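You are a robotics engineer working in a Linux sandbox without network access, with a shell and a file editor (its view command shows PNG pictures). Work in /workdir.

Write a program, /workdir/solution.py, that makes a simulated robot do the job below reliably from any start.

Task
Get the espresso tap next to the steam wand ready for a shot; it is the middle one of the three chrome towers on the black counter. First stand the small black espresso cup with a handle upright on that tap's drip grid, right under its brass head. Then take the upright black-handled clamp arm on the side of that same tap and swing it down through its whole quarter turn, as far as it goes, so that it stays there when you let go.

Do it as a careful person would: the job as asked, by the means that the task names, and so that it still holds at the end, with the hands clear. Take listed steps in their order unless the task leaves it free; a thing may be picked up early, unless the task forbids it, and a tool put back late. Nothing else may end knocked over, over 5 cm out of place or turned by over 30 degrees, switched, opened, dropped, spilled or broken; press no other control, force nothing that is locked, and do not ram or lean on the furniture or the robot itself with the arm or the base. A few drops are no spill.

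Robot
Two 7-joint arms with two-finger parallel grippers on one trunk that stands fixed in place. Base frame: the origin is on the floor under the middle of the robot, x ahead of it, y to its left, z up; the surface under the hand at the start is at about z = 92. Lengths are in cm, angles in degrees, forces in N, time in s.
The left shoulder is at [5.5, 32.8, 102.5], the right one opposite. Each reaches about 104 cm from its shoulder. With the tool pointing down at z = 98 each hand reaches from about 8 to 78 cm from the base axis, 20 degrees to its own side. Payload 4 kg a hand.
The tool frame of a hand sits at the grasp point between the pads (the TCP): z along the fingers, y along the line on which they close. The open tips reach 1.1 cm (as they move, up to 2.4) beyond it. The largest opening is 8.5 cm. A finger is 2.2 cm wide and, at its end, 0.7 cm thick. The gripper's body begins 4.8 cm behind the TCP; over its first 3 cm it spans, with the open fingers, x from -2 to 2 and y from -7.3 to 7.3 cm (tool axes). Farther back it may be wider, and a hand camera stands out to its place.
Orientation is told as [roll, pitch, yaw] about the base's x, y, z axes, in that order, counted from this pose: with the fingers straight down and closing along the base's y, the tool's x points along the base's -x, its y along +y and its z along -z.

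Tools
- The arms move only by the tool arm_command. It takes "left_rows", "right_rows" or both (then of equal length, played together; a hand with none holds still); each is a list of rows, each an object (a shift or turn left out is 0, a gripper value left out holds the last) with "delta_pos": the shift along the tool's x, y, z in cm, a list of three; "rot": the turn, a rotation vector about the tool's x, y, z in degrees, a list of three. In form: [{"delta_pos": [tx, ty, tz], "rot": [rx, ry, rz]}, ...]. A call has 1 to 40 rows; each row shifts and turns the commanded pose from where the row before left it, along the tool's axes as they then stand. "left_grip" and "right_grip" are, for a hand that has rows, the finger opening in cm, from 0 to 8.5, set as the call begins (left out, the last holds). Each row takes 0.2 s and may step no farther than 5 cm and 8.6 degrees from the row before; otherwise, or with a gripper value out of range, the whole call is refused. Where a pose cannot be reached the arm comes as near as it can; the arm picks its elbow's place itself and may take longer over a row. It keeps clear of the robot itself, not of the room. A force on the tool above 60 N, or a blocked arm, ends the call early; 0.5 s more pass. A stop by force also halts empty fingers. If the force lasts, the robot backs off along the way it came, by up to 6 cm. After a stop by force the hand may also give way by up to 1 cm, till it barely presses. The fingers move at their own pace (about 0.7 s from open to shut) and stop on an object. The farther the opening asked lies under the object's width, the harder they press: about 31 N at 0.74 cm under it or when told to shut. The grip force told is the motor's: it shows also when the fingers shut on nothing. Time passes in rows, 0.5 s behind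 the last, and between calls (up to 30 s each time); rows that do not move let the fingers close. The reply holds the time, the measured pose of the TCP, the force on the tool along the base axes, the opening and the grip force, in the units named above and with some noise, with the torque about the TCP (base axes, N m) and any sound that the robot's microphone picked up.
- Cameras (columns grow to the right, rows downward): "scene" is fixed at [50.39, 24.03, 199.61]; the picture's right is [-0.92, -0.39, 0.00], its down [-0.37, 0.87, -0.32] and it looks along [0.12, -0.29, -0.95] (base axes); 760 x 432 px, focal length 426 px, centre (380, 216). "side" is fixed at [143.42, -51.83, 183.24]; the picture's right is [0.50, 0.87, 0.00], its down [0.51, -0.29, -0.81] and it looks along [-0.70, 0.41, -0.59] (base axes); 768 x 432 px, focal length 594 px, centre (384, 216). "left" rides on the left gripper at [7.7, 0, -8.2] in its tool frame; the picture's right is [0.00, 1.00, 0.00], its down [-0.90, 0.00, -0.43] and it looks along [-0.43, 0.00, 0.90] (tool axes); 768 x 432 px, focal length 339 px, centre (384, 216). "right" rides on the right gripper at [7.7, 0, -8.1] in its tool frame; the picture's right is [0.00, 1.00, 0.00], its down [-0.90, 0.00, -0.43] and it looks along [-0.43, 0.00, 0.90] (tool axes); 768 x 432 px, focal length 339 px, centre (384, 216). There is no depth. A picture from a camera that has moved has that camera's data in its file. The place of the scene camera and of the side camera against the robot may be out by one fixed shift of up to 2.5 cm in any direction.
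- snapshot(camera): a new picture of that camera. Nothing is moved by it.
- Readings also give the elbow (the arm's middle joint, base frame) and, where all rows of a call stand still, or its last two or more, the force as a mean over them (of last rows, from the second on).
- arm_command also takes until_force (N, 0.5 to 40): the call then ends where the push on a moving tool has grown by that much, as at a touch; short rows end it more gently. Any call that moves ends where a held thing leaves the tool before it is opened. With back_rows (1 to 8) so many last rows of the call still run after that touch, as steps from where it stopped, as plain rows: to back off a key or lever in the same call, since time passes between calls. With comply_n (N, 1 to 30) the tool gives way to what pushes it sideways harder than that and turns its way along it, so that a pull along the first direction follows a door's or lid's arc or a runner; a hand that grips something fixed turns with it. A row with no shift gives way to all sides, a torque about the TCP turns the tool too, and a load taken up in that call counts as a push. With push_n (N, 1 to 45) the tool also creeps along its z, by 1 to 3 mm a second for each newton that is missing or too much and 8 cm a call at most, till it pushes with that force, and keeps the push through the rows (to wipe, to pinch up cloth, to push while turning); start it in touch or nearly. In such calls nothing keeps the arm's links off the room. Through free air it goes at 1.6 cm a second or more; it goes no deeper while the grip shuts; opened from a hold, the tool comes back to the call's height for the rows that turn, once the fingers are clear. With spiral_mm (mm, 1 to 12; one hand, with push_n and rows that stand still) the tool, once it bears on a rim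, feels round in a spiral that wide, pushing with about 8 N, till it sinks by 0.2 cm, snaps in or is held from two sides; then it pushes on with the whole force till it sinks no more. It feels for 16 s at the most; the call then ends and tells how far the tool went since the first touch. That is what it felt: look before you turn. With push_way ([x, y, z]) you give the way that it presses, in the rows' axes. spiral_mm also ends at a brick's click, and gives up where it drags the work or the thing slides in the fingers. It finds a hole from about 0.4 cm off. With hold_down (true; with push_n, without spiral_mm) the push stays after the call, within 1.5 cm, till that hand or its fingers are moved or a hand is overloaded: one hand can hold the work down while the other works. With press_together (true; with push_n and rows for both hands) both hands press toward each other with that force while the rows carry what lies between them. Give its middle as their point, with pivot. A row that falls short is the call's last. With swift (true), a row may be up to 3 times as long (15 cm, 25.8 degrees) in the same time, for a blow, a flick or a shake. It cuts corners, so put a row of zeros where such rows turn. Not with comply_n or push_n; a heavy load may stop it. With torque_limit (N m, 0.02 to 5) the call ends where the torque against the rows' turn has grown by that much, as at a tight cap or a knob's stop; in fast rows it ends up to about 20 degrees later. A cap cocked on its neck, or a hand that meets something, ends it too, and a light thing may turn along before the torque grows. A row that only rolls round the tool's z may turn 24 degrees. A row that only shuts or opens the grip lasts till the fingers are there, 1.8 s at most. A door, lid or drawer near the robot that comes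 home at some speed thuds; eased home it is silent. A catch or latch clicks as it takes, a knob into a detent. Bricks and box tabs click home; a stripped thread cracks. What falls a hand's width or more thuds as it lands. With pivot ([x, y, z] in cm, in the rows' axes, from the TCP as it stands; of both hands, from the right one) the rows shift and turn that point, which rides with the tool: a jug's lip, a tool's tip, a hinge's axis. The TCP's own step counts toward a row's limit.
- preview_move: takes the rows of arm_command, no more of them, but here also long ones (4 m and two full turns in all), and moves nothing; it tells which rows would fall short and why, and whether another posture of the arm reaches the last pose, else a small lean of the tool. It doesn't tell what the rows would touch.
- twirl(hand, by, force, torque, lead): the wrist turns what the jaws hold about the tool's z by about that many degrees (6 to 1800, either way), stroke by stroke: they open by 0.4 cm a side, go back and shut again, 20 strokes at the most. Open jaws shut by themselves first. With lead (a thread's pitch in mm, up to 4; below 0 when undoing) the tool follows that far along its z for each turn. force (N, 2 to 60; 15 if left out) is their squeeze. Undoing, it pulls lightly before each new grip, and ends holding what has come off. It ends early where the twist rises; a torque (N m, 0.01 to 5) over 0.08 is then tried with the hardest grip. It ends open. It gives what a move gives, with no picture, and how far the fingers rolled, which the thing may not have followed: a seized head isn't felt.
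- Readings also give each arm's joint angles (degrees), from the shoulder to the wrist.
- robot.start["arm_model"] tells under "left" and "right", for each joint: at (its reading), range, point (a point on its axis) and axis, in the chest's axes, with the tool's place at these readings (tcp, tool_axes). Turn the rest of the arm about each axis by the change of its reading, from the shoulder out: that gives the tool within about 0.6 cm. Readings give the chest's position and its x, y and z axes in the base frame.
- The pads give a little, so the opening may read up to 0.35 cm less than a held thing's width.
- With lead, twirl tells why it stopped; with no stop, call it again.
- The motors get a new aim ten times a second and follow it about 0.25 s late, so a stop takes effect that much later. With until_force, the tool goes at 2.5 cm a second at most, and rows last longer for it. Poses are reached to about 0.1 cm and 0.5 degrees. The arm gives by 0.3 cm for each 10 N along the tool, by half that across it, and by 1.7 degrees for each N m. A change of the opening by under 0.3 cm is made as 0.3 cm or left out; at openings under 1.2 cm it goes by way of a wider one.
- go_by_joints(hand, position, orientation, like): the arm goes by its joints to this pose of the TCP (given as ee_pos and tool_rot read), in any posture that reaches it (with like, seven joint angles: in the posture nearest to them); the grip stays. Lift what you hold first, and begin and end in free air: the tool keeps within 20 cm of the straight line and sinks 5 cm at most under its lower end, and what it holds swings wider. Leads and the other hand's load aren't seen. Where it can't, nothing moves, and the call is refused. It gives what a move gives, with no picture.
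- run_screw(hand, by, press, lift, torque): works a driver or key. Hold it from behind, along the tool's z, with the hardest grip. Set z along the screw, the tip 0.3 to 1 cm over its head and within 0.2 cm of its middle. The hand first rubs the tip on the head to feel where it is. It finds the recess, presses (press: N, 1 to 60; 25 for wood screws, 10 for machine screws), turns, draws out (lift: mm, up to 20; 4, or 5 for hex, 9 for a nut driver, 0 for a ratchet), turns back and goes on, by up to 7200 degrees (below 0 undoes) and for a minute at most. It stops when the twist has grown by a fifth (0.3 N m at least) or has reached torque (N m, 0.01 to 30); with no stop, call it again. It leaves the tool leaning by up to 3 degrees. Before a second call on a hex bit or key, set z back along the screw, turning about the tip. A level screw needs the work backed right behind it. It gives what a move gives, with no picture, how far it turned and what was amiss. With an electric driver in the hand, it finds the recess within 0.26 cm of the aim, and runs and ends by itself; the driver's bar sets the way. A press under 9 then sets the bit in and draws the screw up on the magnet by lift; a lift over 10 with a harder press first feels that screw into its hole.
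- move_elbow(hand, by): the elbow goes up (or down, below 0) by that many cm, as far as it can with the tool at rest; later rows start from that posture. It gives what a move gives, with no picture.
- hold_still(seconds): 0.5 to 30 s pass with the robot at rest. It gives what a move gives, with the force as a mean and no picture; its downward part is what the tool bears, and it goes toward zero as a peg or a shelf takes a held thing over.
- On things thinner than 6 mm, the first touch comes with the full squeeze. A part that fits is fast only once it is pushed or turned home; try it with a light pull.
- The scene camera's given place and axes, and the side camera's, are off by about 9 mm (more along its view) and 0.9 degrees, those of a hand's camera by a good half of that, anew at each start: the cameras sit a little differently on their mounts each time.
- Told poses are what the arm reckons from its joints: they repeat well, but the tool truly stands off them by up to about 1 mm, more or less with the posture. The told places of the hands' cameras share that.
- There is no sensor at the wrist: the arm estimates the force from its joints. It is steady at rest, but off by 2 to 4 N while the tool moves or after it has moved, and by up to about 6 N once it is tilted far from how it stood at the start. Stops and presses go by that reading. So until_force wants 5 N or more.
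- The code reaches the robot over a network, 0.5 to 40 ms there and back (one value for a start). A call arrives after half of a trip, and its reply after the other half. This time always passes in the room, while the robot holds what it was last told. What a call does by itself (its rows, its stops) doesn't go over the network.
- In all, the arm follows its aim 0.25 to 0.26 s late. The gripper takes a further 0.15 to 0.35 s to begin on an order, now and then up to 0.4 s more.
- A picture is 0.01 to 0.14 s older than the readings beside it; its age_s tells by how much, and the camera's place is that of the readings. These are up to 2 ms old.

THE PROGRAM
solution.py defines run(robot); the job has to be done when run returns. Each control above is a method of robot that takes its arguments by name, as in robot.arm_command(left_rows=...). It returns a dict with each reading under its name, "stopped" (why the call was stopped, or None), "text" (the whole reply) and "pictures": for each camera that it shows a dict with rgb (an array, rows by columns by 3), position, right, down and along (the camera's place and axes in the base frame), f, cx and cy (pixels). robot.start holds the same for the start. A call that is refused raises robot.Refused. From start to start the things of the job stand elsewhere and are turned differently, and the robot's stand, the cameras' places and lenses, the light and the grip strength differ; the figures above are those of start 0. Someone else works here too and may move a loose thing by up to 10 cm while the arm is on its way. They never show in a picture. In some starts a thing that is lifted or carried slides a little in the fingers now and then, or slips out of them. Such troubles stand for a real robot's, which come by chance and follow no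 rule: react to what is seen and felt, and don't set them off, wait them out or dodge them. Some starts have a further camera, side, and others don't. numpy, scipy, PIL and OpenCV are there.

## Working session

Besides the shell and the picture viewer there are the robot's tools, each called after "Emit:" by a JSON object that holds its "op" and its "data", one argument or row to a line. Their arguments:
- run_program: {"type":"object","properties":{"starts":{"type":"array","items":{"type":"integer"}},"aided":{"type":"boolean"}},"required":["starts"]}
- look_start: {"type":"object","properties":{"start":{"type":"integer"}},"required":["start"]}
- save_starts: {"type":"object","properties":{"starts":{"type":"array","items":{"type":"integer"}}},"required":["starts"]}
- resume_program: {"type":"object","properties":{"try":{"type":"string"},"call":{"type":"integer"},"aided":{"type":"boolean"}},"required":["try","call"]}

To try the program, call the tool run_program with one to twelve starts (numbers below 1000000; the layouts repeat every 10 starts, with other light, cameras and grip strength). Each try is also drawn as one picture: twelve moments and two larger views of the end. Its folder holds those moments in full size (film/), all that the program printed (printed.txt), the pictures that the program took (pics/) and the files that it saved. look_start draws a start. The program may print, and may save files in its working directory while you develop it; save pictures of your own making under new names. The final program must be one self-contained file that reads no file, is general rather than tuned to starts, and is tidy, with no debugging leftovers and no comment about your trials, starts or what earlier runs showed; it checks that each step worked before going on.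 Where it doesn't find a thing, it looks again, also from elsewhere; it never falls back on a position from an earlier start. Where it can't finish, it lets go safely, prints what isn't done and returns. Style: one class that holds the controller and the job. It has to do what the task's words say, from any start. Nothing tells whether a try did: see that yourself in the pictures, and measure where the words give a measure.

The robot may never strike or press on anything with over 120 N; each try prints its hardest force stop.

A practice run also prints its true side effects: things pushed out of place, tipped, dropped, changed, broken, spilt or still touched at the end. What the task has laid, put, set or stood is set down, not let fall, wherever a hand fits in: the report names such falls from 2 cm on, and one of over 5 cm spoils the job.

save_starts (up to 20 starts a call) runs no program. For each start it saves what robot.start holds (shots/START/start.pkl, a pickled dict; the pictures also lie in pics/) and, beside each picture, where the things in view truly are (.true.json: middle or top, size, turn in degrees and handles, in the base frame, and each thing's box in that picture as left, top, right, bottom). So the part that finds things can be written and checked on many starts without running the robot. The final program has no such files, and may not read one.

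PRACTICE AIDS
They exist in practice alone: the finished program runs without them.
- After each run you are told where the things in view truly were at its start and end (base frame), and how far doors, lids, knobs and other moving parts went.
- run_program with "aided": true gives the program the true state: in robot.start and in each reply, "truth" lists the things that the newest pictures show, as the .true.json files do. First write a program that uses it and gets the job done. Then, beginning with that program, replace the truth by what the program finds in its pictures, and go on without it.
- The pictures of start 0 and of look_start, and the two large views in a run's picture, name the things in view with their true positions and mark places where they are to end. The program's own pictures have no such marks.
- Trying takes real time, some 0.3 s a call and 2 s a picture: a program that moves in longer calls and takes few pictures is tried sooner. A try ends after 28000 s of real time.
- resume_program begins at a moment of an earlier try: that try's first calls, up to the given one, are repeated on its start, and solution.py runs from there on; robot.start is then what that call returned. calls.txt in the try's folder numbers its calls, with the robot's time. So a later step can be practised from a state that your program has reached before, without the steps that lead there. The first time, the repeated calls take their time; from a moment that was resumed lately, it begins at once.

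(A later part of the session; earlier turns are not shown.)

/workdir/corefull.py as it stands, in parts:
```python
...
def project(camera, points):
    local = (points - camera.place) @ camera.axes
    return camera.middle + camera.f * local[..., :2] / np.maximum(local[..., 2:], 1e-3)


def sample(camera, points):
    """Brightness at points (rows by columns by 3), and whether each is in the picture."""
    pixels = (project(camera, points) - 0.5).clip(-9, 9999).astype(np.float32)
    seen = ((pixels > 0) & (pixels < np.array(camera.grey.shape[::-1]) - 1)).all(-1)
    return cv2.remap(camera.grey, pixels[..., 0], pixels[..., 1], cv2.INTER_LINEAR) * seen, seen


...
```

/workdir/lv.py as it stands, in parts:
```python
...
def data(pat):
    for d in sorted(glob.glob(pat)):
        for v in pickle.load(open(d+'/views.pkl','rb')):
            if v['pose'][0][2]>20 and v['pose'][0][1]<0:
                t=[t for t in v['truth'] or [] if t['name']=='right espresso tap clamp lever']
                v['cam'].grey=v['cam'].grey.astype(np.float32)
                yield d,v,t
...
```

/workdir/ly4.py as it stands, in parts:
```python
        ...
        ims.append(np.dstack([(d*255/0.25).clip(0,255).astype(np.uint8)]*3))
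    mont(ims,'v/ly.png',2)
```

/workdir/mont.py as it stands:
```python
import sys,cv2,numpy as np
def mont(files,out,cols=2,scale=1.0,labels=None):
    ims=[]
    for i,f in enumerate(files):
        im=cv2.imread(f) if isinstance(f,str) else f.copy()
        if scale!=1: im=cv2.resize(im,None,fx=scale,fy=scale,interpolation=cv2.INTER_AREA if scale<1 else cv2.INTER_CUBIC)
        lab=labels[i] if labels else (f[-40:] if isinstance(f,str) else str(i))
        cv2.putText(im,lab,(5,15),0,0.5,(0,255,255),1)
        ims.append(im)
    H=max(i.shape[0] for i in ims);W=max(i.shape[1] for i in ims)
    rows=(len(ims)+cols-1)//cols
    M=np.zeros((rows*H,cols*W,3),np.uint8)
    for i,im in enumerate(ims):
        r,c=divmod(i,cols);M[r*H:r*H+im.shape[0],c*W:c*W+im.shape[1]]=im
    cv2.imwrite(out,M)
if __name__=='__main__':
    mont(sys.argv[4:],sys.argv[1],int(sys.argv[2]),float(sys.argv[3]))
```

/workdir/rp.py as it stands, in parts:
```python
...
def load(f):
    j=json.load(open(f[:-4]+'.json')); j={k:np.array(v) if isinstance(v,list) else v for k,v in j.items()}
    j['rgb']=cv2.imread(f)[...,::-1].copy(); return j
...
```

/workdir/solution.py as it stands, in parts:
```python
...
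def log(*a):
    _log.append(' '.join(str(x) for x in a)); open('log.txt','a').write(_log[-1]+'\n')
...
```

Emit:
{"op": "run_program", "data": {
  "starts": [0,1,2,3,4,5,6,7,8,9],
  "aided": true
}}

```text
start 0: the program ran to its end; ended at 113 s after 61 calls; force stops 0; side effects: none; picture: runs/020_start0/film.png
truly, at the start (base frame, cm): espresso cup middle [73.1, 28.4, 95.1], turned -107.0 degrees; right espresso tap drip tray top [73.0, -8.5, 92.3], turned -90.0 degrees; right espresso tap clamp lever middle [74.6, -14.7, 119.4], turned to 0.0 degrees (shut 0.0, open 85.0); portafilter middle [46.2, 45.0, 93.6], turned -90.0 degrees; hand tamper middle [64.4, 45.5, 96.5], turned 90.0 degrees; left espresso tap paddle middle [69.1, 23.5, 122.1], turned to 0.0 degrees (shut 0.0, open 50.0); espresso grinder hopper gate middle [54.1, 62.0, 124.0], slid to 0.0 (shut 0.0, open 3.0); milk jug middle [61.5, -52.8, 97.0], turned -140.0 degrees; left espresso tap volume dial middle [67.2, 35.5, 93.9], turned to 60.0 degrees (shut 0.0, open 120.0); steam tower stop at dial middle [67.2, -40.0, 93.9], turned to 60.0 degrees (shut 0.0, open 120.0); steam wand middle [73.0, -28.0, 120.5], slid to 0.0 (shut 0.0, open 9.8); left espresso tap shower head middle [73.0, 23.5, 113.4], slid to 0.0 (shut 0.0, open 2.7); left espresso tap clamp lever middle [74.6, 17.3, 119.4], turned to 0.0 degrees (shut 0.0, open 85.0); right espresso tap paddle middle [69.1, -8.5, 122.1], turned to 0.0 degrees (shut 0.0, open 50.0); portafilter middle [66.8, -8.5, 106.1], turned -90.0 degrees; right espresso tap shower head middle [73.0, -8.5, 113.4], slid to 0.0 (shut 0.0, open 2.7)
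truly, at the end (base frame, cm): espresso cup middle [73.5, 34.9, 95.1], turned -130.0 degrees; right espresso tap drip tray top [73.0, -8.5, 92.3], turned -90.0 degrees; right espresso tap clamp lever middle [74.6, -14.7, 119.4], turned to 0.0 degrees (shut 0.0, open 85.0); left espresso tap shower head middle [73.0, 23.5, 113.4], slid to 0.0 (shut 0.0, open 2.7); left espresso tap paddle middle [69.1, 23.5, 122.1], turned to 0.0 degrees (shut 0.0, open 50.0); left espresso tap clamp lever middle [74.6, 17.3, 119.4], turned to 0.0 degrees (shut 0.0, open 85.0); right espresso tap volume dial middle [67.2, 3.5, 93.9], turned to 60.0 degrees (shut 0.0, open 120.0); left espresso tap volume dial middle [67.2, 35.5, 93.9], turned to 60.0 degrees (shut 0.0, open 120.0); portafilter middle [46.2, 45.0, 93.6], turned -90.0 degrees; portafilter middle [66.8, -8.5, 106.1], turned -90.0 degrees; right espresso tap shower head middle [73.0, -8.5, 113.4], slid to 0.0 (shut 0.0, open 2.7); hand tamper middle [64.4, 45.5, 96.5], turned 90.0 degrees; right espresso tap paddle middle [69.1, -8.5, 122.1], turned to 0.0 degrees (shut 0.0, open 50.0); espresso grinder hopper gate middle [54.1, 62.0, 124.0], slid to 0.0 (shut 0.0, open 3.0)
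truly, parts that move: right espresso tap clamp lever turns from 0 (shut) to 85 (open) degrees: 0 at the start, 0 to 0 on the way, 0 at the end; left espresso tap paddle turns from 0 (shut) to 50 (open) degrees: 0 at the start, 0 to 0 on the way, 0 at the end; espresso grinder hopper gate slides from 0 (shut) to 30 (open) mm: 0 at the start, 0 to 0 on the way, 0 at the end; left espresso tap volume dial turns from 0 (shut) to 120 (open) degrees: 60 at the start, 60 to 60 on the way, 60 at the end; steam tower stop at dial turns from 0 (shut) to 120 (open) degrees: 60 at the start, 60 to 60 on the way, 60 at the end; steam wand slides from 0 (shut) to 98 (open) mm: 0 at the start, 0 to 0 on the way, 0 at the end; left espresso tap shower head slides from 0 (shut) to 27 (open) mm: 0 at the start, 0 to 0 on the way, 0 at the end; left espresso tap clamp lever turns from 0 (shut) to 85 (open) degrees: 0 at the start, 0 to 0 on the way, 0 at the end
Not done: standing the cup under the head; swinging the clamp arm down; making sure that the cup still stands there. Reason: data.

start 1: the program ran to its end; ended at 137 s after 76 calls; force stops 0; side effects: none; picture: runs/020_start1/film.png
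truly, at the start (base frame, cm): espresso cup middle [72.9, 58.7, 95.1], turned -142.0 degrees; right espresso tap drip tray top [73.0, 21.5, 92.3], turned -90.0 degrees; right espresso tap clamp lever middle [74.6, 15.3, 119.4], turned to 0.0 degrees (shut 0.0, open 85.0); steam wand cloth middle [60.5, -41.6, 92.5], its own corners [[67.6, -33.8, 92.3], [67.2, -34.0, 92.9], [67.1, -49.1, 92.8], [67.4, -48.9, 92.3]], 57% lying open; milk jug middle [61.5, -22.8, 97.0], turned -140.0 degrees; portafilter middle [41.5, 75.0, 93.6], turned -90.0 degrees; steam tower stop at dial middle [67.2, -10.0, 93.9], turned to 60.0 degrees (shut 0.0, open 120.0); saucer middle [76.0, -31.0, 95.5], turned 101.0 degrees; hand tamper middle [59.7, 75.5, 96.5], turned 90.0 degrees; saucer middle [76.0, -31.0, 94.9], turned 65.0 degrees; saucer middle [76.0, -31.0, 94.2], turned 92.0 degrees; saucer middle [76.0, -31.0, 93.6], turned 111.0 degrees; saucer middle [76.0, -31.0, 93.0], turned 67.0 degrees; espresso grinder hopper gate middle [54.1, 92.0, 124.0], slid to 0.0 (shut 0.0, open 3.0)
truly, at the end (base frame, cm): espresso cup middle [73.4, 67.3, 95.1], turned -162.0 degrees; right espresso tap drip tray top [73.0, 21.5, 92.3], turned -90.0 degrees; right espresso tap clamp lever middle [74.6, 15.3, 119.4], turned to 0.0 degrees (shut 0.0, open 85.0); left espresso tap shower head middle [73.0, 53.5, 113.4], slid to 0.0 (shut 0.0, open 2.7); left espresso tap paddle middle [69.1, 53.5, 122.1], turned to 0.0 degrees (shut 0.0, open 50.0); left espresso tap clamp lever middle [74.6, 47.3, 119.4], turned to 0.0 degrees (shut 0.0, open 85.0); right espresso tap volume dial middle [67.2, 33.5, 93.9], turned to 60.0 degrees (shut 0.0, open 120.0); left espresso tap volume dial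 middle [67.2, 65.5, 93.9], turned to 60.0 degrees (shut 0.0, open 120.0); portafilter middle [66.8, 21.5, 106.1], turned -90.0 degrees; right espresso tap shower head middle [73.0, 21.5, 113.4], slid to 0.0 (shut 0.0, open 2.7); right espresso tap paddle middle [69.1, 21.5, 122.1], turned to 0.0 degrees (shut 0.0, open 50.0); hand tamper middle [59.7, 75.5, 96.5], turned 90.0 degrees; steam wand cloth middle [60.5, -41.6, 92.5], its own corners [[67.6, -33.8, 92.3], [67.2, -34.0, 92.9], [67.1, -49.1, 92.8], [67.4, -48.9, 92.3]], 57% lying open; milk jug middle [61.5, -22.8, 97.0], turned -140.0 degrees; portafilter middle [41.5, 75.0, 93.6], turned -90.0 degrees; steam tower stop at dial middle [67.2, -10.0, 93.9], turned to 60.0 degrees (shut 0.0, open 120.0)
truly, parts that move: right espresso tap clamp lever turns from 0 (shut) to 85 (open) degrees: 0 at the start, 0 to 0 on the way, 0 at the end; steam tower stop at dial turns from 0 (shut) to 120 (open) degrees: 60 at the start, 60 to 60 on the way, 60 at the end; espresso grinder hopper gate slides from 0 (shut) to 30 (open) mm: 0 at the start, 0 to 0 on the way, 0 at the end; left espresso tap paddle turns from 0 (shut) to 50 (open) degrees: 0 at the start, 0 to 0 on the way, 0 at the end; left espresso tap shower head slides from 0 (shut) to 27 (open) mm: 0 at the start, 0 to 0 on the way, 0 at the end; left espresso tap clamp lever turns from 0 (shut) to 85 (open) degrees: 0 at the start, 0 to 0 on the way, 0 at the end; left espresso tap volume dial turns from 0 (shut) to 120 (open) degrees: 60 at the start, 60 to 60 on the way, 60 at the end; right espresso tap paddle turns from 0 (shut) to 50 (open) degrees: 0 at the start, 0 to 0 on the way, 0 at the end
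Not done: standing the cup under the head; swinging the clamp arm down; making sure that the cup still stands there. Reason: data.

start 2: the program ran to its end; ended at 108 s after 62 calls; force stops 0; side effects: none; picture: runs/020_start2/film.png
truly, at the start (base frame, cm): espresso cup middle [77.7, 10.8, 95.1], turned 27.0 degrees; right espresso tap drip tray top [78.0, -23.5, 92.3], turned -90.0 degrees; right espresso tap clamp lever middle [79.6, -29.7, 119.4], turned to 0.0 degrees (shut 0.0, open 85.0); portafilter middle [40.6, 30.0, 93.6], turned -90.0 degrees; hand tamper middle [58.8, 30.5, 96.5], turned 90.0 degrees; espresso grinder hopper gate middle [59.1, 47.0, 124.0], slid to 0.0 (shut 0.0, open 3.0); knock drawer middle [48.8, 39.4, 78.2], slid to 0.0 (shut 0.0, open 31.2); right espresso tap paddle middle [74.1, -23.5, 122.1], turned to 0.0 degrees (shut 0.0, open 50.0); portafilter middle [71.8, -23.5, 106.1], turned -90.0 degrees; left espresso tap volume dial middle [72.2, 20.5, 93.9], turned to 60.0 degrees (shut 0.0, open 120.0); right espresso tap shower head middle [78.0, -23.5, 113.4], slid to 0.0 (shut 0.0, open 2.7); steam wand middle [78.0, -43.0, 120.5], slid to 0.0 (shut 0.0, open 9.8); top bar tool drawer middle [53.5, -39.0, 73.9], slid to 0.0 (shut 0.0, open 40.6)
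truly, at the end (base frame, cm): espresso cup middle [76.6, 14.1, 95.1], turned 6.0 degrees; right espresso tap drip tray top [78.0, -23.5, 92.3], turned -90.0 degrees; right espresso tap clamp lever middle [79.6, -29.7, 119.4], turned to 0.0 degrees (shut 0.0, open 85.0); right espresso tap volume dial middle [72.2, -11.5, 93.9], turned to 60.0 degrees (shut 0.0, open 120.0); left espresso tap shower head middle [78.0, 8.5, 113.4], slid to 0.0 (shut 0.0, open 2.7); portafilter middle [40.6, 30.0, 93.6], turned -90.0 degrees; left espresso tap clamp lever middle [79.6, 2.3, 119.4], turned to 0.0 degrees (shut 0.0, open 85.0); left espresso tap paddle middle [74.1, 8.5, 122.1], turned to 0.0 degrees (shut 0.0, open 50.0); left espresso tap volume dial middle [72.2, 20.5, 93.9], turned to 60.0 degrees (shut 0.0, open 120.0); portafilter middle [71.8, -23.5, 106.1], turned -90.0 degrees; hand tamper middle [58.8, 30.5, 96.5], turned 90.0 degrees; espresso grinder hopper gate middle [59.1, 47.0, 124.0], slid to 0.0 (shut 0.0, open 3.0); right espresso tap shower head middle [78.0, -23.5, 113.4], slid to 0.0 (shut 0.0, open 2.7); right espresso tap paddle middle [74.1, -23.5, 122.1], turned to 0.0 degrees (shut 0.0, open 50.0); knock drawer middle [48.8, 39.4, 78.2], slid to 0.0 (shut 0.0, open 31.2)
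truly, parts that move: right espresso tap clamp lever turns from 0 (shut) to 85 (open) degrees: 0 at the start, 0 to 0 on the way, 0 at the end; espresso grinder hopper gate slides from 0 (shut) to 30 (open) mm: 0 at the start, 0 to 0 on the way, 0 at the end; knock drawer slides from 0 (shut) to 312 (open) mm: 0 at the start, 0 to 0 on the way, 0 at the end; right espresso tap paddle turns from 0 (shut) to 50 (open) degrees: 0 at the start, 0 to 0 on the way, 0 at the end; left espresso tap volume dial turns from 0 (shut) to 120 (open) degrees: 60 at the start, 60 to 60 on the way, 60 at the end; right espresso tap shower head slides from 0 (shut) to 27 (open) mm: 0 at the start, 0 to 0 on the way, 0 at the end; steam wand slides from 0 (shut) to 98 (open) mm: 0 at the start, 0 to 0 on the way, 0 at the end; top bar tool drawer slides from 0 (shut) to 406 (open) mm: 0 at the start, 0 to 0 on the way, 0 at the end
Not done: standing the cup under the head; swinging the clamp arm down; making sure that the cup still stands there. Reason: data.

start 3: the program ran to its end; ended at 95 s after 53 calls; force stops 0; side effects: none; picture: runs/020_start3/film.png
truly, at the start (base frame, cm): espresso cup middle [74.2, 43.8, 95.1], turned 74.0 degrees; right espresso tap drip tray top [78.0, 6.5, 92.3], turned -90.0 degrees; right espresso tap clamp lever middle [79.6, 0.3, 119.4], turned to 0.0 degrees (shut 0.0, open 85.0); milk jug middle [66.5, -37.8, 97.0], turned -140.0 degrees; left espresso tap paddle middle [74.1, 38.5, 122.1], turned to 0.0 degrees (shut 0.0, open 50.0); steam tower stop at dial middle [72.2, -25.0, 93.9], turned to 60.0 degrees (shut 0.0, open 120.0); left espresso tap shower head middle [78.0, 38.5, 113.4], slid to 0.0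 (shut 0.0, open 2.7); steam wand cloth middle [65.5, -56.6, 92.5], its own corners [[72.6, -48.8, 92.3], [72.2, -49.0, 92.9], [72.1, -64.1, 92.8], [72.4, -63.9, 92.3]], 57% lying open; espresso grinder double dose key middle [50.6, 73.5, 111.5], slid to -0.0 (shut 0.0, open 0.4); right espresso tap volume dial middle [72.2, 18.5, 93.9], turned to 60.0 degrees (shut 0.0, open 120.0); left espresso tap clamp lever middle [79.6, 32.3, 119.4], turned to 0.0 degrees (shut 0.0, open 85.0); left espresso tap volume dial middle [72.2, 50.5, 93.9], turned to 60.0 degrees (shut 0.0, open 120.0)
truly, at the end (base frame, cm): espresso cup middle [76.6, 47.9, 94.9], turned 88.0 degrees; right espresso tap drip tray top [78.0, 6.5, 92.3], turned -90.0 degrees; right espresso tap clamp lever middle [79.6, 0.3, 119.4], turned to 0.0 degrees (shut 0.0, open 85.0); right espresso tap volume dial middle [72.2, 18.5, 93.9], turned to 60.0 degrees (shut 0.0, open 120.0); left espresso tap shower head middle [78.0, 38.5, 113.4], slid to 0.0 (shut 0.0, open 2.7); left espresso tap volume dial middle [72.2, 50.5, 93.9], turned to 60.0 degrees (shut 0.0, open 120.0); left espresso tap paddle middle [74.1, 38.5, 122.1], turned to 0.0 degrees (shut 0.0, open 50.0); left espresso tap clamp lever middle [79.6, 32.3, 119.4], turned to 0.0 degrees (shut 0.0, open 85.0); portafilter middle [71.8, 6.5, 106.1], turned -90.0 degrees; portafilter middle [67.7, 60.0, 93.6], turned -90.0 degrees; right espresso tap shower head middle [78.0, 6.5, 113.4], slid to 0.0 (shut 0.0, open 2.7); right espresso tap paddle middle [74.1, 6.5, 122.1], turned to 0.0 degrees (shut 0.0, open 50.0); hand tamper middle [85.9, 60.5, 96.5], turned 90.0 degrees; espresso grinder double dose key middle [50.6, 73.5, 111.5],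 slid to -0.0 (shut 0.0, open 0.4)
truly, parts that move: right espresso tap clamp lever turns from 0 (shut) to 85 (open) degrees: 0 at the start, 0 to 0 on the way, 0 at the end; left espresso tap paddle turns from 0 (shut) to 50 (open) degrees: 0 at the start, 0 to 0 on the way, 0 at the end; steam tower stop at dial turns from 0 (shut) to 120 (open) degrees: 60 at the start, 60 to 60 on the way, 60 at the end; left espresso tap shower head slides from 0 (shut) to 27 (open) mm: 0 at the start, 0 to 0 on the way, 0 at the end; espresso grinder double dose key slides from 0 (shut) to 4 (open) mm: -0 at the start, -0 to -0 on the way, -0 at the end; right espresso tap volume dial turns from 0 (shut) to 120 (open) degrees: 60 at the start, 60 to 60 on the way, 60 at the end; left espresso tap clamp lever turns from 0 (shut) to 85 (open) degrees: 0 at the start, 0 to 0 on the way, 0 at the end; left espresso tap volume dial turns from 0 (shut) to 120 (open) degrees: 60 at the start, 60 to 60 on the way, 60 at the end
Not done: standing the cup under the head; swinging the clamp arm down; making sure that the cup still stands there. Reason: data.

start 4: the program ran to its end; ended at 107 s after 60 calls; force stops 0; side effects: none; picture: runs/020_start4/film.png
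truly, at the start (base frame, cm): espresso cup middle [63.9, 11.8, 95.1], turned 173.0 degrees; right espresso tap drip tray top [68.0, -23.5, 92.3], turned -90.0 degrees; right espresso tap clamp lever middle [69.6, -29.7, 119.4], turned to 0.0 degrees (shut 0.0, open 85.0); espresso grinder double dose key middle [40.6, 43.5, 111.5], slid to -0.0 (shut 0.0, open 0.4); espresso grinder single dose key middle [40.6, 50.5, 111.5], slid to -0.0 (shut 0.0, open 0.4); espresso grinder hopper gate middle [49.1, 47.0, 124.0], slid to 0.0 (shut 0.0, open 3.0); portafilter middle [51.5, 30.0, 93.6], turned -90.0 degrees; right espresso tap paddle middle [64.1, -23.5, 122.1], turned to 0.0 degrees (shut 0.0, open 50.0); portafilter middle [61.8, -23.5, 106.1], turned -90.0 degrees; right espresso tap shower head middle [68.0, -23.5, 113.4], slid to 0.0 (shut 0.0, open 2.7); steam wand middle [68.0, -43.0, 120.5], slid to 0.0 (shut 0.0, open 9.8); left espresso tap volume dial middle [62.2, 20.5, 93.9], turned to 60.0 degrees (shut 0.0, open 120.0); hand tamper middle [69.7, 30.5, 96.5], turned 90.0 degrees; left espresso tap paddle middle [64.1, 8.5, 122.1], turned to 0.0 degrees (shut 0.0, open 50.0); steam tower stop at dial middle [62.2, -55.0, 93.9], turned to 60.0 degrees (shut 0.0, open 120.0); right espresso tap volume dial middle [62.2, -11.5, 93.9], turned to 60.0 degrees (shut 0.0, open 120.0)
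truly, at the end (base frame, cm): espresso cup middle [67.6, 6.5, 95.1], turned -167.0 degrees; right espresso tap clamp lever middle [69.6, -29.7, 119.4], turned to 0.0 degrees (shut 0.0, open 85.0); espresso grinder double dose key middle [40.6, 43.5, 111.5], slid to -0.0 (shut 0.0, open 0.4); right espresso tap volume dial middle [62.2, -11.5, 93.9], turned to 60.0 degrees (shut 0.0, open 120.0); espresso grinder single dose key middle [40.6, 50.5, 111.5], slid to -0.0 (shut 0.0, open 0.4); left espresso tap shower head middle [68.0, 8.5, 113.4], slid to 0.0 (shut 0.0, open 2.7); espresso grinder hopper gate middle [49.1, 47.0, 124.0], slid to 0.0 (shut 0.0, open 3.0); left espresso tap volume dial middle [62.2, 20.5, 93.9], turned to 60.0 degrees (shut 0.0, open 120.0); left espresso tap clamp lever middle [69.6, 2.3, 119.4], turned to 0.0 degrees (shut 0.0, open 85.0); left espresso tap paddle middle [64.1, 8.5, 122.1], turned to 0.0 degrees (shut 0.0, open 50.0); portafilter middle [51.5, 30.0, 93.6], turned -90.0 degrees; portafilter middle [61.8, -23.5, 106.1], turned -90.0 degrees; right espresso tap shower head middle [68.0, -23.5, 113.4], slid to 0.0 (shut 0.0, open 2.7); right espresso tap paddle middle [64.1, -23.5, 122.1], turned to 0.0 degrees (shut 0.0, open 50.0); hand tamper middle [69.7, 30.5, 96.5], turned 90.0 degrees; espresso grinder hopper lid middle [55.8, 47.0, 151.1], turned to -0.0 degrees (shut 0.0, open 100.0)
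truly, parts that move: right espresso tap clamp lever turns from 0 (shut) to 85 (open) degrees: 0 at the start, 0 to 0 on the way, 0 at the end; espresso grinder double dose key slides from 0 (shut) to 4 (open) mm: -0 at the start, -0 to -0 on the way, -0 at the end; espresso grinder single dose key slides from 0 (shut) to 4 (open) mm: -0 at the start, -0 to -0 on the way, -0 at the end; espresso grinder hopper gate slides from 0 (shut) to 30 (open) mm: 0 at the start, 0 to 0 on the way, 0 at the end; right espresso tap paddle turns from 0 (shut) to 50 (open) degrees: 0 at the start, 0 to 0 on the way, 0 at the end; right espresso tap shower head slides from 0 (shut) to 27 (open) mm: 0 at the start, 0 to 0 on the way, 0 at the end; steam wand slides from 0 (shut) to 98 (open) mm: 0 at the start, 0 to 0 on the way, 0 at the end; left espresso tap volume dial turns from 0 (shut) to 120 (open) degrees: 60 at the start, 60 to 60 on the way, 60 at the end
Not done: standing the cup under the head; swinging the clamp arm down; making sure that the cup still stands there. Reason: data.

start 5: the program ran to its end; ended at 125 s after 70 calls; force stops 0; side effects: bar cup small tipped; picture: runs/020_start5/film.png
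truly, at the start (base frame, cm): espresso cup middle [71.1, 79.2, 95.1], turned 4.0 degrees; right espresso tap drip tray top [68.0, 46.5, 92.3], turned -90.0 degrees; right espresso tap clamp lever middle [69.6, 40.3, 119.4], turned to 0.0 degrees (shut 0.0, open 85.0); steam wand cloth middle [55.5, -16.6, 92.5], its own corners [[62.6, -8.8, 92.3], [62.2, -9.0, 92.9], [62.1, -24.1, 92.8], [62.4, -23.9, 92.3]], 57% lying open
truly, at the end (base frame, cm): espresso cup middle [76.0, 85.6, 94.3], turned -40.0 degrees; right espresso tap drip tray top [68.0, 46.5, 92.3], turned -90.0 degrees; right espresso tap clamp lever middle [69.6, 40.3, 119.4], turned to 0.0 degrees (shut 0.0, open 85.0); right espresso tap volume dial middle [62.2, 58.5, 93.9], turned to 60.0 degrees (shut 0.0, open 120.0); left espresso tap shower head middle [68.0, 78.5, 113.4], slid to 0.0 (shut 0.0, open 2.7); left espresso tap clamp lever middle [69.6, 72.3, 119.4], turned to 0.0 degrees (shut 0.0, open 85.0); left espresso tap paddle middle [64.1, 78.5, 122.1], turned to 0.0 degrees (shut 0.0, open 50.0); portafilter middle [61.8, 46.5, 106.1], turned -90.0 degrees; left espresso tap volume dial middle [62.2, 90.5, 93.9], turned to 60.0 degrees (shut 0.0, open 120.0); right espresso tap shower head middle [68.0, 46.5, 113.4], slid to 0.0 (shut 0.0, open 2.7); right espresso tap paddle middle [64.1, 46.5, 122.1], turned to 0.0 degrees (shut 0.0, open 50.0); steam wand cloth middle [55.5, -16.6, 92.5], its own corners [[62.6, -8.8, 92.3], [62.2, -9.0, 92.9], [62.1, -24.1, 92.8], [62.4, -23.9, 92.3]], 57% lying open; hand tamper middle [56.9, 100.5, 96.5], turned 90.0 degrees; portafilter middle [38.7, 100.0, 93.6], turned -90.0 degrees
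truly, parts that move: right espresso tap clamp lever turns from 0 (shut) to 85 (open) degrees: 0 at the start, 0 to 0 on the way, 0 at the end; espresso grinder double dose key slides from 0 (shut) to 4 (open) mm: -0 at the start, -0 to -0 on the way, -0 at the end; espresso grinder single dose key slides from 0 (shut) to 4 (open) mm: -0 at the start, -0 to -0 on the way, -0 at the end; knock drawer slides from 0 (shut) to 312 (open) mm: 0 at the start, 0 to 0 on the way, 0 at the end; left espresso tap volume dial turns from 0 (shut) to 120 (open) degrees: 60 at the start, 60 to 60 on the way, 60 at the end; left espresso tap paddle turns from 0 (shut) to 50 (open) degrees: 0 at the start, 0 to 0 on the way, 0 at the end; left espresso tap shower head slides from 0 (shut) to 27 (open) mm: 0 at the start, 0 to 0 on the way, 0 at the end; right espresso tap volume dial turns from 0 (shut) to 120 (open) degrees: 60 at the start, 60 to 60 on the way, 60 at the end
Not done: standing the cup under the head; swinging the clamp arm down; making sure that the cup still stands there. Reason: data.

start 6: the program ran to its end; ended at 133 s after 71 calls; force stops 0; side effects: none; picture: runs/020_start6/film.png
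truly, at the start (base frame, cm): espresso cup middle [67.9, 60.4, 95.1], turned 115.0 degrees; right espresso tap drip tray top [73.0, 31.5, 92.3], turned -90.0 degrees; right espresso tap clamp lever middle [74.6, 25.3, 119.4], turned to 0.0 degrees (shut 0.0, open 85.0); steam wand cloth middle [60.5, -31.6, 92.5], its own corners [[67.6, -23.8, 92.3], [67.2, -24.0, 92.9], [67.1, -39.1, 92.8], [67.4, -38.9, 92.3]], 57% lying open; milk jug middle [61.5, -12.8, 97.0], turned -140.0 degrees; espresso grinder double dose key middle [45.6, 98.5, 111.5], slid to -0.0 (shut 0.0, open 0.4); saucer middle [76.0, -21.0, 95.5], turned 101.0 degrees; saucer middle [76.0, -21.0, 94.9], turned 65.0 degrees; saucer middle [76.0, -21.0, 94.2], turned 92.0 degrees
truly, at the end (base frame, cm): espresso cup middle [68.0, 54.7, 94.8], turned 125.0 degrees; right espresso tap drip tray top [73.0, 31.5, 92.3], turned -90.0 degrees; right espresso tap clamp lever middle [74.6, 25.3, 119.4], turned to 0.0 degrees (shut 0.0, open 85.0); right espresso tap volume dial middle [67.2, 43.5, 93.9], turned to 60.0 degrees (shut 0.0, open 120.0); portafilter middle [66.8, 31.5, 106.1], turned -90.0 degrees; left espresso tap shower head middle [73.0, 63.5, 113.4], slid to 0.0 (shut 0.0, open 2.7); left espresso tap clamp lever middle [74.6, 57.3, 119.4], turned to 0.0 degrees (shut 0.0, open 85.0); right espresso tap shower head middle [73.0, 31.5, 113.4], slid to 0.0 (shut 0.0, open 2.7); left espresso tap paddle middle [69.1, 63.5, 122.1], turned to 0.0 degrees (shut 0.0, open 50.0); right espresso tap paddle middle [69.1, 31.5, 122.1], turned to 0.0 degrees (shut 0.0, open 50.0); left espresso tap volume dial middle [67.2, 75.5, 93.9], turned to 60.0 degrees (shut 0.0, open 120.0); steam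 wand cloth middle [60.5, -31.6, 92.5], its own corners [[67.6, -23.8, 92.3], [67.2, -24.0, 92.9], [67.1, -39.1, 92.8], [67.4, -38.9, 92.3]], 57% lying open; milk jug middle [61.5, -12.8, 97.0], turned -140.0 degrees; portafilter middle [71.3, 85.0, 93.6], turned -90.0 degrees; steam wand middle [73.0, 12.0, 120.5], slid to 0.0 (shut 0.0, open 9.8); saucer middle [76.0, -21.0, 95.5], turned 101.0 degrees
truly, parts that move: right espresso tap clamp lever turns from 0 (shut) to 85 (open) degrees: 0 at the start, 0 to 0 on the way, 0 at the end; espresso grinder double dose key slides from 0 (shut) to 4 (open) mm: -0 at the start, -0 to -0 on the way, -0 at the end; left espresso tap paddle turns from 0 (shut) to 50 (open) degrees: 0 at the start, 0 to 0 on the way, 0 at the end; left espresso tap volume dial turns from 0 (shut) to 120 (open) degrees: 60 at the start, 60 to 60 on the way, 60 at the end; left espresso tap shower head slides from 0 (shut) to 27 (open) mm: 0 at the start, 0 to 0 on the way, 0 at the end; left espresso tap clamp lever turns from 0 (shut) to 85 (open) degrees: 0 at the start, 0 to 0 on the way, 0 at the end; knock drawer slides from 0 (shut) to 312 (open) mm: 0 at the start, 0 to 0 on the way, 0 at the end; right espresso tap volume dial turns from 0 (shut) to 120 (open) degrees: 60 at the start, 60 to 60 on the way, 60 at the end
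Not done: standing the cup under the head; swinging the clamp arm down; making sure that the cup still stands there. Reason: data.

start 7: the program ran to its end; ended at 132 s after 72 calls; force stops 0; side effects: bar cup small tipped; picture: runs/020_start7/film.png
truly, at the start (base frame, cm): espresso cup middle [75.1, 63.8, 95.1], turned 97.0 degrees; right espresso tap drip tray top [73.0, 31.5, 92.3], turned -90.0 degrees; right espresso tap clamp lever middle [74.6, 25.3, 119.4], turned to 0.0 degrees (shut 0.0, open 85.0); steam wand cloth middle [60.5, -31.6, 92.5], its own corners [[67.6, -23.8, 92.3], [67.2, -24.0, 92.9], [67.1, -39.1, 92.8], [67.4, -38.9, 92.3]], 57% lying open; portafilter middle [33.9, 85.0, 93.6], turned -90.0 degrees; milk jug middle [61.5, -12.8, 97.0], turned -140.0 degrees; hand tamper middle [52.1, 85.5, 96.5], turned 90.0 degrees; espresso grinder double dose key middle [45.6, 98.5, 111.5], slid to -0.0 (shut 0.0, open 0.4); saucer middle [76.0, -21.0, 95.5], turned 101.0 degrees; saucer middle [76.0, -21.0, 94.9], turned 65.0 degrees; saucer middle [76.0, -21.0, 94.2], turned 92.0 degrees
truly, at the end (base frame, cm): espresso cup middle [70.8, 69.0, 94.5], turned 148.0 degrees; right espresso tap drip tray top [73.0, 31.5, 92.3], turned -90.0 degrees; right espresso tap clamp lever middle [74.6, 25.3, 119.4], turned to 0.0 degrees (shut 0.0, open 85.0); right espresso tap volume dial middle [67.2, 43.5, 93.9], turned to 60.0 degrees (shut 0.0, open 120.0); left espresso tap shower head middle [73.0, 63.5, 113.4], slid to 0.0 (shut 0.0, open 2.7); left espresso tap clamp lever middle [74.6, 57.3, 119.4], turned to 0.0 degrees (shut 0.0, open 85.0); portafilter middle [66.8, 31.5, 106.1], turned -90.0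 degrees; left espresso tap paddle middle [69.1, 63.5, 122.1], turned to 0.0 degrees (shut 0.0, open 50.0); left espresso tap volume dial middle [67.2, 75.5, 93.9], turned to 60.0 degrees (shut 0.0, open 120.0); right espresso tap shower head middle [73.0, 31.5, 113.4], slid to 0.0 (shut 0.0, open 2.7); right espresso tap paddle middle [69.1, 31.5, 122.1], turned to 0.0 degrees (shut 0.0, open 50.0); steam wand cloth middle [60.5, -31.6, 92.5], its own corners [[67.6, -23.8, 92.3], [67.2, -24.0, 92.9], [67.1, -39.1, 92.8], [67.4, -38.9, 92.3]], 57% lying open; hand tamper middle [52.1, 85.5, 96.5], turned 90.0 degrees; milk jug middle [61.5, -12.8, 97.0], turned -140.0 degrees; portafilter middle [33.9, 85.0, 93.6], turned -90.0 degrees; saucer middle [76.0, -21.0, 95.5], turned 101.0 degrees
truly, parts that move: right espresso tap clamp lever turns from 0 (shut) to 85 (open) degrees: 0 at the start, 0 to 0 on the way, 0 at the end; espresso grinder double dose key slides from 0 (shut) to 4 (open) mm: -0 at the start, -0 to -0 on the way, -0 at the end; espresso grinder single dose key slides from 0 (shut) to 4 (open) mm: -0 at the start, -0 to -0 on the way, -0 at the end; espresso grinder hopper gate slides from 0 (shut) to 30 (open) mm: 0 at the start, 0 to 0 on the way, 0 at the end; left espresso tap paddle turns from 0 (shut) to 50 (open) degrees: 0 at the start, 0 to 0 on the way, 0 at the end; left espresso tap shower head slides from 0 (shut) to 27 (open) mm: 0 at the start, 0 to 0 on the way, 0 at the end; left espresso tap volume dial turns from 0 (shut) to 120 (open) degrees: 60 at the start, 60 to 60 on the way, 60 at the end; left espresso tap clamp lever turns from 0 (shut) to 85 (open) degrees: 0 at the start, 0 to 0 on the way, 0 at the end
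Not done: standing the cup under the head; swinging the clamp arm down; making sure that the cup still stands there. Reason: data.

start 8: the program ran to its end; ended at 125 s after 66 calls; force stops 0; side effects: none; picture: runs/020_start8/film.png
truly, at the start (base frame, cm): espresso cup middle [73.5, 59.5, 95.1], turned -8.0 degrees; right espresso tap drip tray top [78.0, 26.5, 92.3], turned -90.0 degrees; right espresso tap clamp lever middle [79.6, 20.3, 119.4], turned to 0.0 degrees (shut 0.0, open 85.0); steam wand cloth middle [65.5, -36.6, 92.5], its own corners [[72.6, -28.8, 92.3], [72.2, -29.0, 92.9], [72.1, -44.1, 92.8], [72.4, -43.9, 92.3]], 57% lying open; portafilter middle [42.2, 80.0, 93.6], turned -90.0 degrees; milk jug middle [66.5, -17.8, 97.0], turned -140.0 degrees; espresso grinder double dose key middle [50.6, 93.5, 111.5], slid to -0.0 (shut 0.0, open 0.4)
truly, at the end (base frame, cm): espresso cup middle [76.7, 61.6, 95.1], turned -17.0 degrees; right espresso tap drip tray top [78.0, 26.5, 92.3], turned -90.0 degrees; right espresso tap clamp lever middle [79.6, 20.3, 119.4], turned to 0.0 degrees (shut 0.0, open 85.0); right espresso tap volume dial middle [72.2, 38.5, 93.9], turned to 60.0 degrees (shut 0.0, open 120.0); left espresso tap shower head middle [78.0, 58.5, 113.4], slid to 0.0 (shut 0.0, open 2.7); left espresso tap clamp lever middle [79.6, 52.3, 119.4], turned to 0.0 degrees (shut 0.0, open 85.0); left espresso tap paddle middle [74.1, 58.5, 122.1], turned to 0.0 degrees (shut 0.0, open 50.0); left espresso tap volume dial middle [72.2, 70.5, 93.9], turned to 60.0 degrees (shut 0.0, open 120.0); portafilter middle [71.8, 26.5, 106.1], turned -90.0 degrees; right espresso tap shower head middle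 [78.0, 26.5, 113.4], slid to 0.0 (shut 0.0, open 2.7); hand tamper middle [60.4, 80.5, 96.5], turned 90.0 degrees; right espresso tap paddle middle [74.1, 26.5, 122.1], turned to 0.0 degrees (shut 0.0, open 50.0); steam wand cloth middle [65.5, -36.6, 92.5], its own corners [[72.6, -28.8, 92.3], [72.2, -29.0, 92.9], [72.1, -44.1, 92.8], [72.4, -43.9, 92.3]], 57% lying open; portafilter middle [42.2, 80.0, 93.6], turned -90.0 degrees; milk jug middle [66.5, -17.8, 97.0], turned -140.0 degrees
truly, parts that move: right espresso tap clamp lever turns from 0 (shut) to 85 (open) degrees: 0 at the start, 0 to 0 on the way, 0 at the end; espresso grinder double dose key slides from 0 (shut) to 4 (open) mm: -0 at the start, -0 to -0 on the way, -0 at the end; left espresso tap paddle turns from 0 (shut) to 50 (open) degrees: 0 at the start, 0 to 0 on the way, 0 at the end; left espresso tap shower head slides from 0 (shut) to 27 (open) mm: 0 at the start, 0 to 0 on the way, 0 at the end; left espresso tap volume dial turns from 0 (shut) to 120 (open) degrees: 60 at the start, 60 to 60 on the way, 60 at the end; left espresso tap clamp lever turns from 0 (shut) to 85 (open) degrees: 0 at the start, 0 to 0 on the way, 0 at the end; right espresso tap volume dial turns from 0 (shut) to 120 (open) degrees: 60 at the start, 60 to 60 on the way, 60 at the end; espresso grinder single dose key slides from 0 (shut) to 4 (open) mm: -0 at the start, -0 to -0 on the way, -0 at the end
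Not done: standing the cup under the head; swinging the clamp arm down; making sure that the cup still stands there. Reason: data.

start 9: the program ran to its end; ended at 132 s after 69 calls; force stops 0; side effects: bar cup small tipped; picture: runs/020_start9/film.png
truly, at the start (base frame, cm): espresso cup middle [73.0, -3.6, 95.1], turned 48.0 degrees; right espresso tap drip tray top [73.0, -38.5, 92.3], turned -90.0 degrees; right espresso tap clamp lever middle [74.6, -44.7, 119.4], turned to 0.0 degrees (shut 0.0, open 85.0); espresso grinder single dose key middle [45.6, 35.5, 111.5], slid to -0.0 (shut 0.0, open 0.4); espresso grinder double dose key middle [45.6, 28.5, 111.5], slid to -0.0 (shut 0.0, open 0.4); espresso grinder hopper gate middle [54.1, 32.0, 124.0], slid to 0.0 (shut 0.0, open 3.0); portafilter middle [52.8, 18.7, 93.6], turned -90.0 degrees; right espresso tap paddle middle [69.1, -38.5, 122.1], turned to 0.0 degrees (shut 0.0, open 50.0); portafilter middle [66.8, -38.5, 106.1], turned -90.0 degrees; right espresso tap shower head middle [73.0, -38.5, 113.4], slid to 0.0 (shut 0.0, open 2.7); right espresso tap volume dial middle [67.2, -26.5, 93.9], turned to 60.0 degrees (shut 0.0, open 120.0); hand tamper middle [71.0, 19.2, 96.5], turned 90.0 degrees; left espresso tap paddle middle [69.1, -6.5, 122.1], turned to 0.0 degrees (shut 0.0, open 50.0); left espresso tap clamp lever middle [74.6, -12.7, 119.4], turned to 0.0 degrees (shut 0.0, open 85.0); steam wand middle [73.0, -58.0, 120.5], slid to 0.0 (shut 0.0, open 9.8); left espresso tap shower head middle [73.0, -6.5, 113.4], slid to 0.0 (shut 0.0, open 2.7)
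truly, at the end (base frame, cm): espresso cup middle [73.8, 4.1, 94.5], turned 8.0 degrees; right espresso tap drip tray top [73.0, -38.5, 92.3], turned -90.0 degrees; right espresso tap clamp lever middle [74.6, -44.7, 119.4], turned to 0.0 degrees (shut 0.0, open 85.0); espresso grinder single dose key middle [45.6, 35.5, 111.5], slid to -0.0 (shut 0.0, open 0.4); espresso grinder double dose key middle [45.6, 28.5, 111.5], slid to -0.0 (shut 0.0, open 0.4); right espresso tap volume dial middle [67.2, -26.5, 93.9], turned to 60.0 degrees (shut 0.0, open 120.0); left espresso tap shower head middle [73.0, -6.5, 113.4], slid to 0.0 (shut 0.0, open 2.7); espresso grinder hopper gate middle [54.1, 32.0, 124.0], slid to 0.0 (shut 0.0, open 3.0); left espresso tap clamp lever middle [74.6, -12.7, 119.4], turned to 0.0 degrees (shut 0.0, open 85.0); left espresso tap volume dial middle [67.2, 5.5, 93.9], turned to 60.0 degrees (shut 0.0, open 120.0); left espresso tap paddle middle [69.1, -6.5, 122.1], turned to 0.0 degrees (shut 0.0, open 50.0); portafilter middle [66.8, -38.5, 106.1], turned -90.0 degrees; right espresso tap shower head middle [73.0, -38.5, 113.4], slid to 0.0 (shut 0.0, open 2.7); portafilter middle [52.8, 18.7, 93.6], turned -90.0 degrees; right espresso tap paddle middle [69.1, -38.5, 122.1], turned to 0.0 degrees (shut 0.0, open 50.0); hand tamper middle [71.0, 19.2, 96.5], turned 90.0 degrees
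truly, parts that move: right espresso tap clamp lever turns from 0 (shut) to 85 (open) degrees: 0 at the start, 0 to 0 on the way, 0 at the end; espresso grinder single dose key slides from 0 (shut) to 4 (open) mm: -0 at the start, -0 to -0 on the way, -0 at the end; espresso grinder double dose key slides from 0 (shut) to 4 (open) mm: -0 at the start, -0 to -0 on the way, -0 at the end; espresso grinder hopper gate slides from 0 (shut) to 30 (open) mm: 0 at the start, 0 to 0 on the way, 0 at the end; right espresso tap paddle turns from 0 (shut) to 50 (open) degrees: 0 at the start, 0 to 0 on the way, 0 at the end; right espresso tap shower head slides from 0 (shut) to 27 (open) mm: 0 at the start, 0 to 0 on the way, 0 at the end; right espresso tap volume dial turns from 0 (shut) to 120 (open) degrees: 60 at the start, 60 to 60 on the way, 60 at the end; left espresso tap paddle turns from 0 (shut) to 50 (open) degrees: 0 at the start, 0 to 0 on the way, 0 at the end
Not done: standing the cup under the head; swinging the clamp arm down; making sure that the cup still stands there. Reason: data.
```

```bash
cd /workdir; export OMP_NUM_THREADS=1 OPENBLAS_NUM_THREADS=1; cp bak/v2/solution.py solution.py; cat > ly5.py <<'E'
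from corefull import *
import pickle,time,sys
from mont import mont
np.set_printoptions(precision=2,suppress=True,linewidth=170)
def loadrun(run):
    V=pickle.load(open(run+'/views.pkl','rb')); P=pickle.load(open(run+'/pairs.pkl','rb'))
    for v in V: v['cam'].grey=v['cam'].grey.astype(np.float32)
    return [(V[i]['cam'],V[j]['cam'],p) for i,j,p in P],[v['cam'] for v in V[P[-1][1]+1:]],V
def change(old,new):
    v,u=np.indices(new.grey.shape)+0.5
    rays=np.dstack([u-new.middle[0],v-new.middle[1],0*u+new.f])@new.axes.T/new.f
    before,_=sample(old,new.place+rays*(new.place[2]/np.maximum(-rays[...,2:],0.3)))
    d=cv2.GaussianBlur(np.log((new.grey+20)/(before+20)).astype(np.float32),(0,0),0.8)
    return abs(d-np.median(d))
if __name__=='__main__':
    ims=[]
    for s in (5,7,9):
        pairs,extra,V=loadrun(f'runs/020_start{s}')
        for o,n,p in pairs:
            d=change(o,n); print(s,np.linalg.norm(o.place-n.place),np.median(d),p)
            c=project(n,np.array([2,38,3.])).astype(int); f=lambda im:cv2.cvtColor(cv2.warpAffine(im,np.array([[1.,0,120-c[0]],[0,1,80-c[1]]]),(240,160)).clip(0,255).astype(np.uint8),cv2.COLOR_GRAY2BGR)
            ims.append(np.vstack([f(n.grey),f(d*255/0.2)]))
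    mont(ims,'v/ly.png',4,1.4)
E
python3 ly5.py
```

```text
5 0.04332199160463274 0.015477393 [ 2.   32.61  0.  ]
5 0.020042985571078094 0.012038823 [ 2.24 32.6   0.  ]
5 0.07841230928921955 0.013230931 [ 2.24 32.6   0.  ]
5 0.14186740275461834 0.0155817345 [ 2.06 32.63  0.  ]
7 0.09375214921113237 0.018906962 [ 2.21 31.22  0.  ]
7 0.05145598545986968 0.017285947 [ 2.31 31.4   0.  ]
7 0.07093960568410139 0.014908325 [ 2.31 31.4   0.  ]
7 0.030081773868270874 0.015646987 [ 2.2  31.21  0.  ]
9 0.17760341345616656 0.012303073 [-0.96 34.    0.  ]
9 0.043285928872911925 0.012792103 [-0.69 34.22  0.  ]
9 0.11043653200842594 0.011044458 [-0.69 34.22  0.  ]
9 0.17960099720157957 0.03383729 [-0.98 33.98  0.  ]
```

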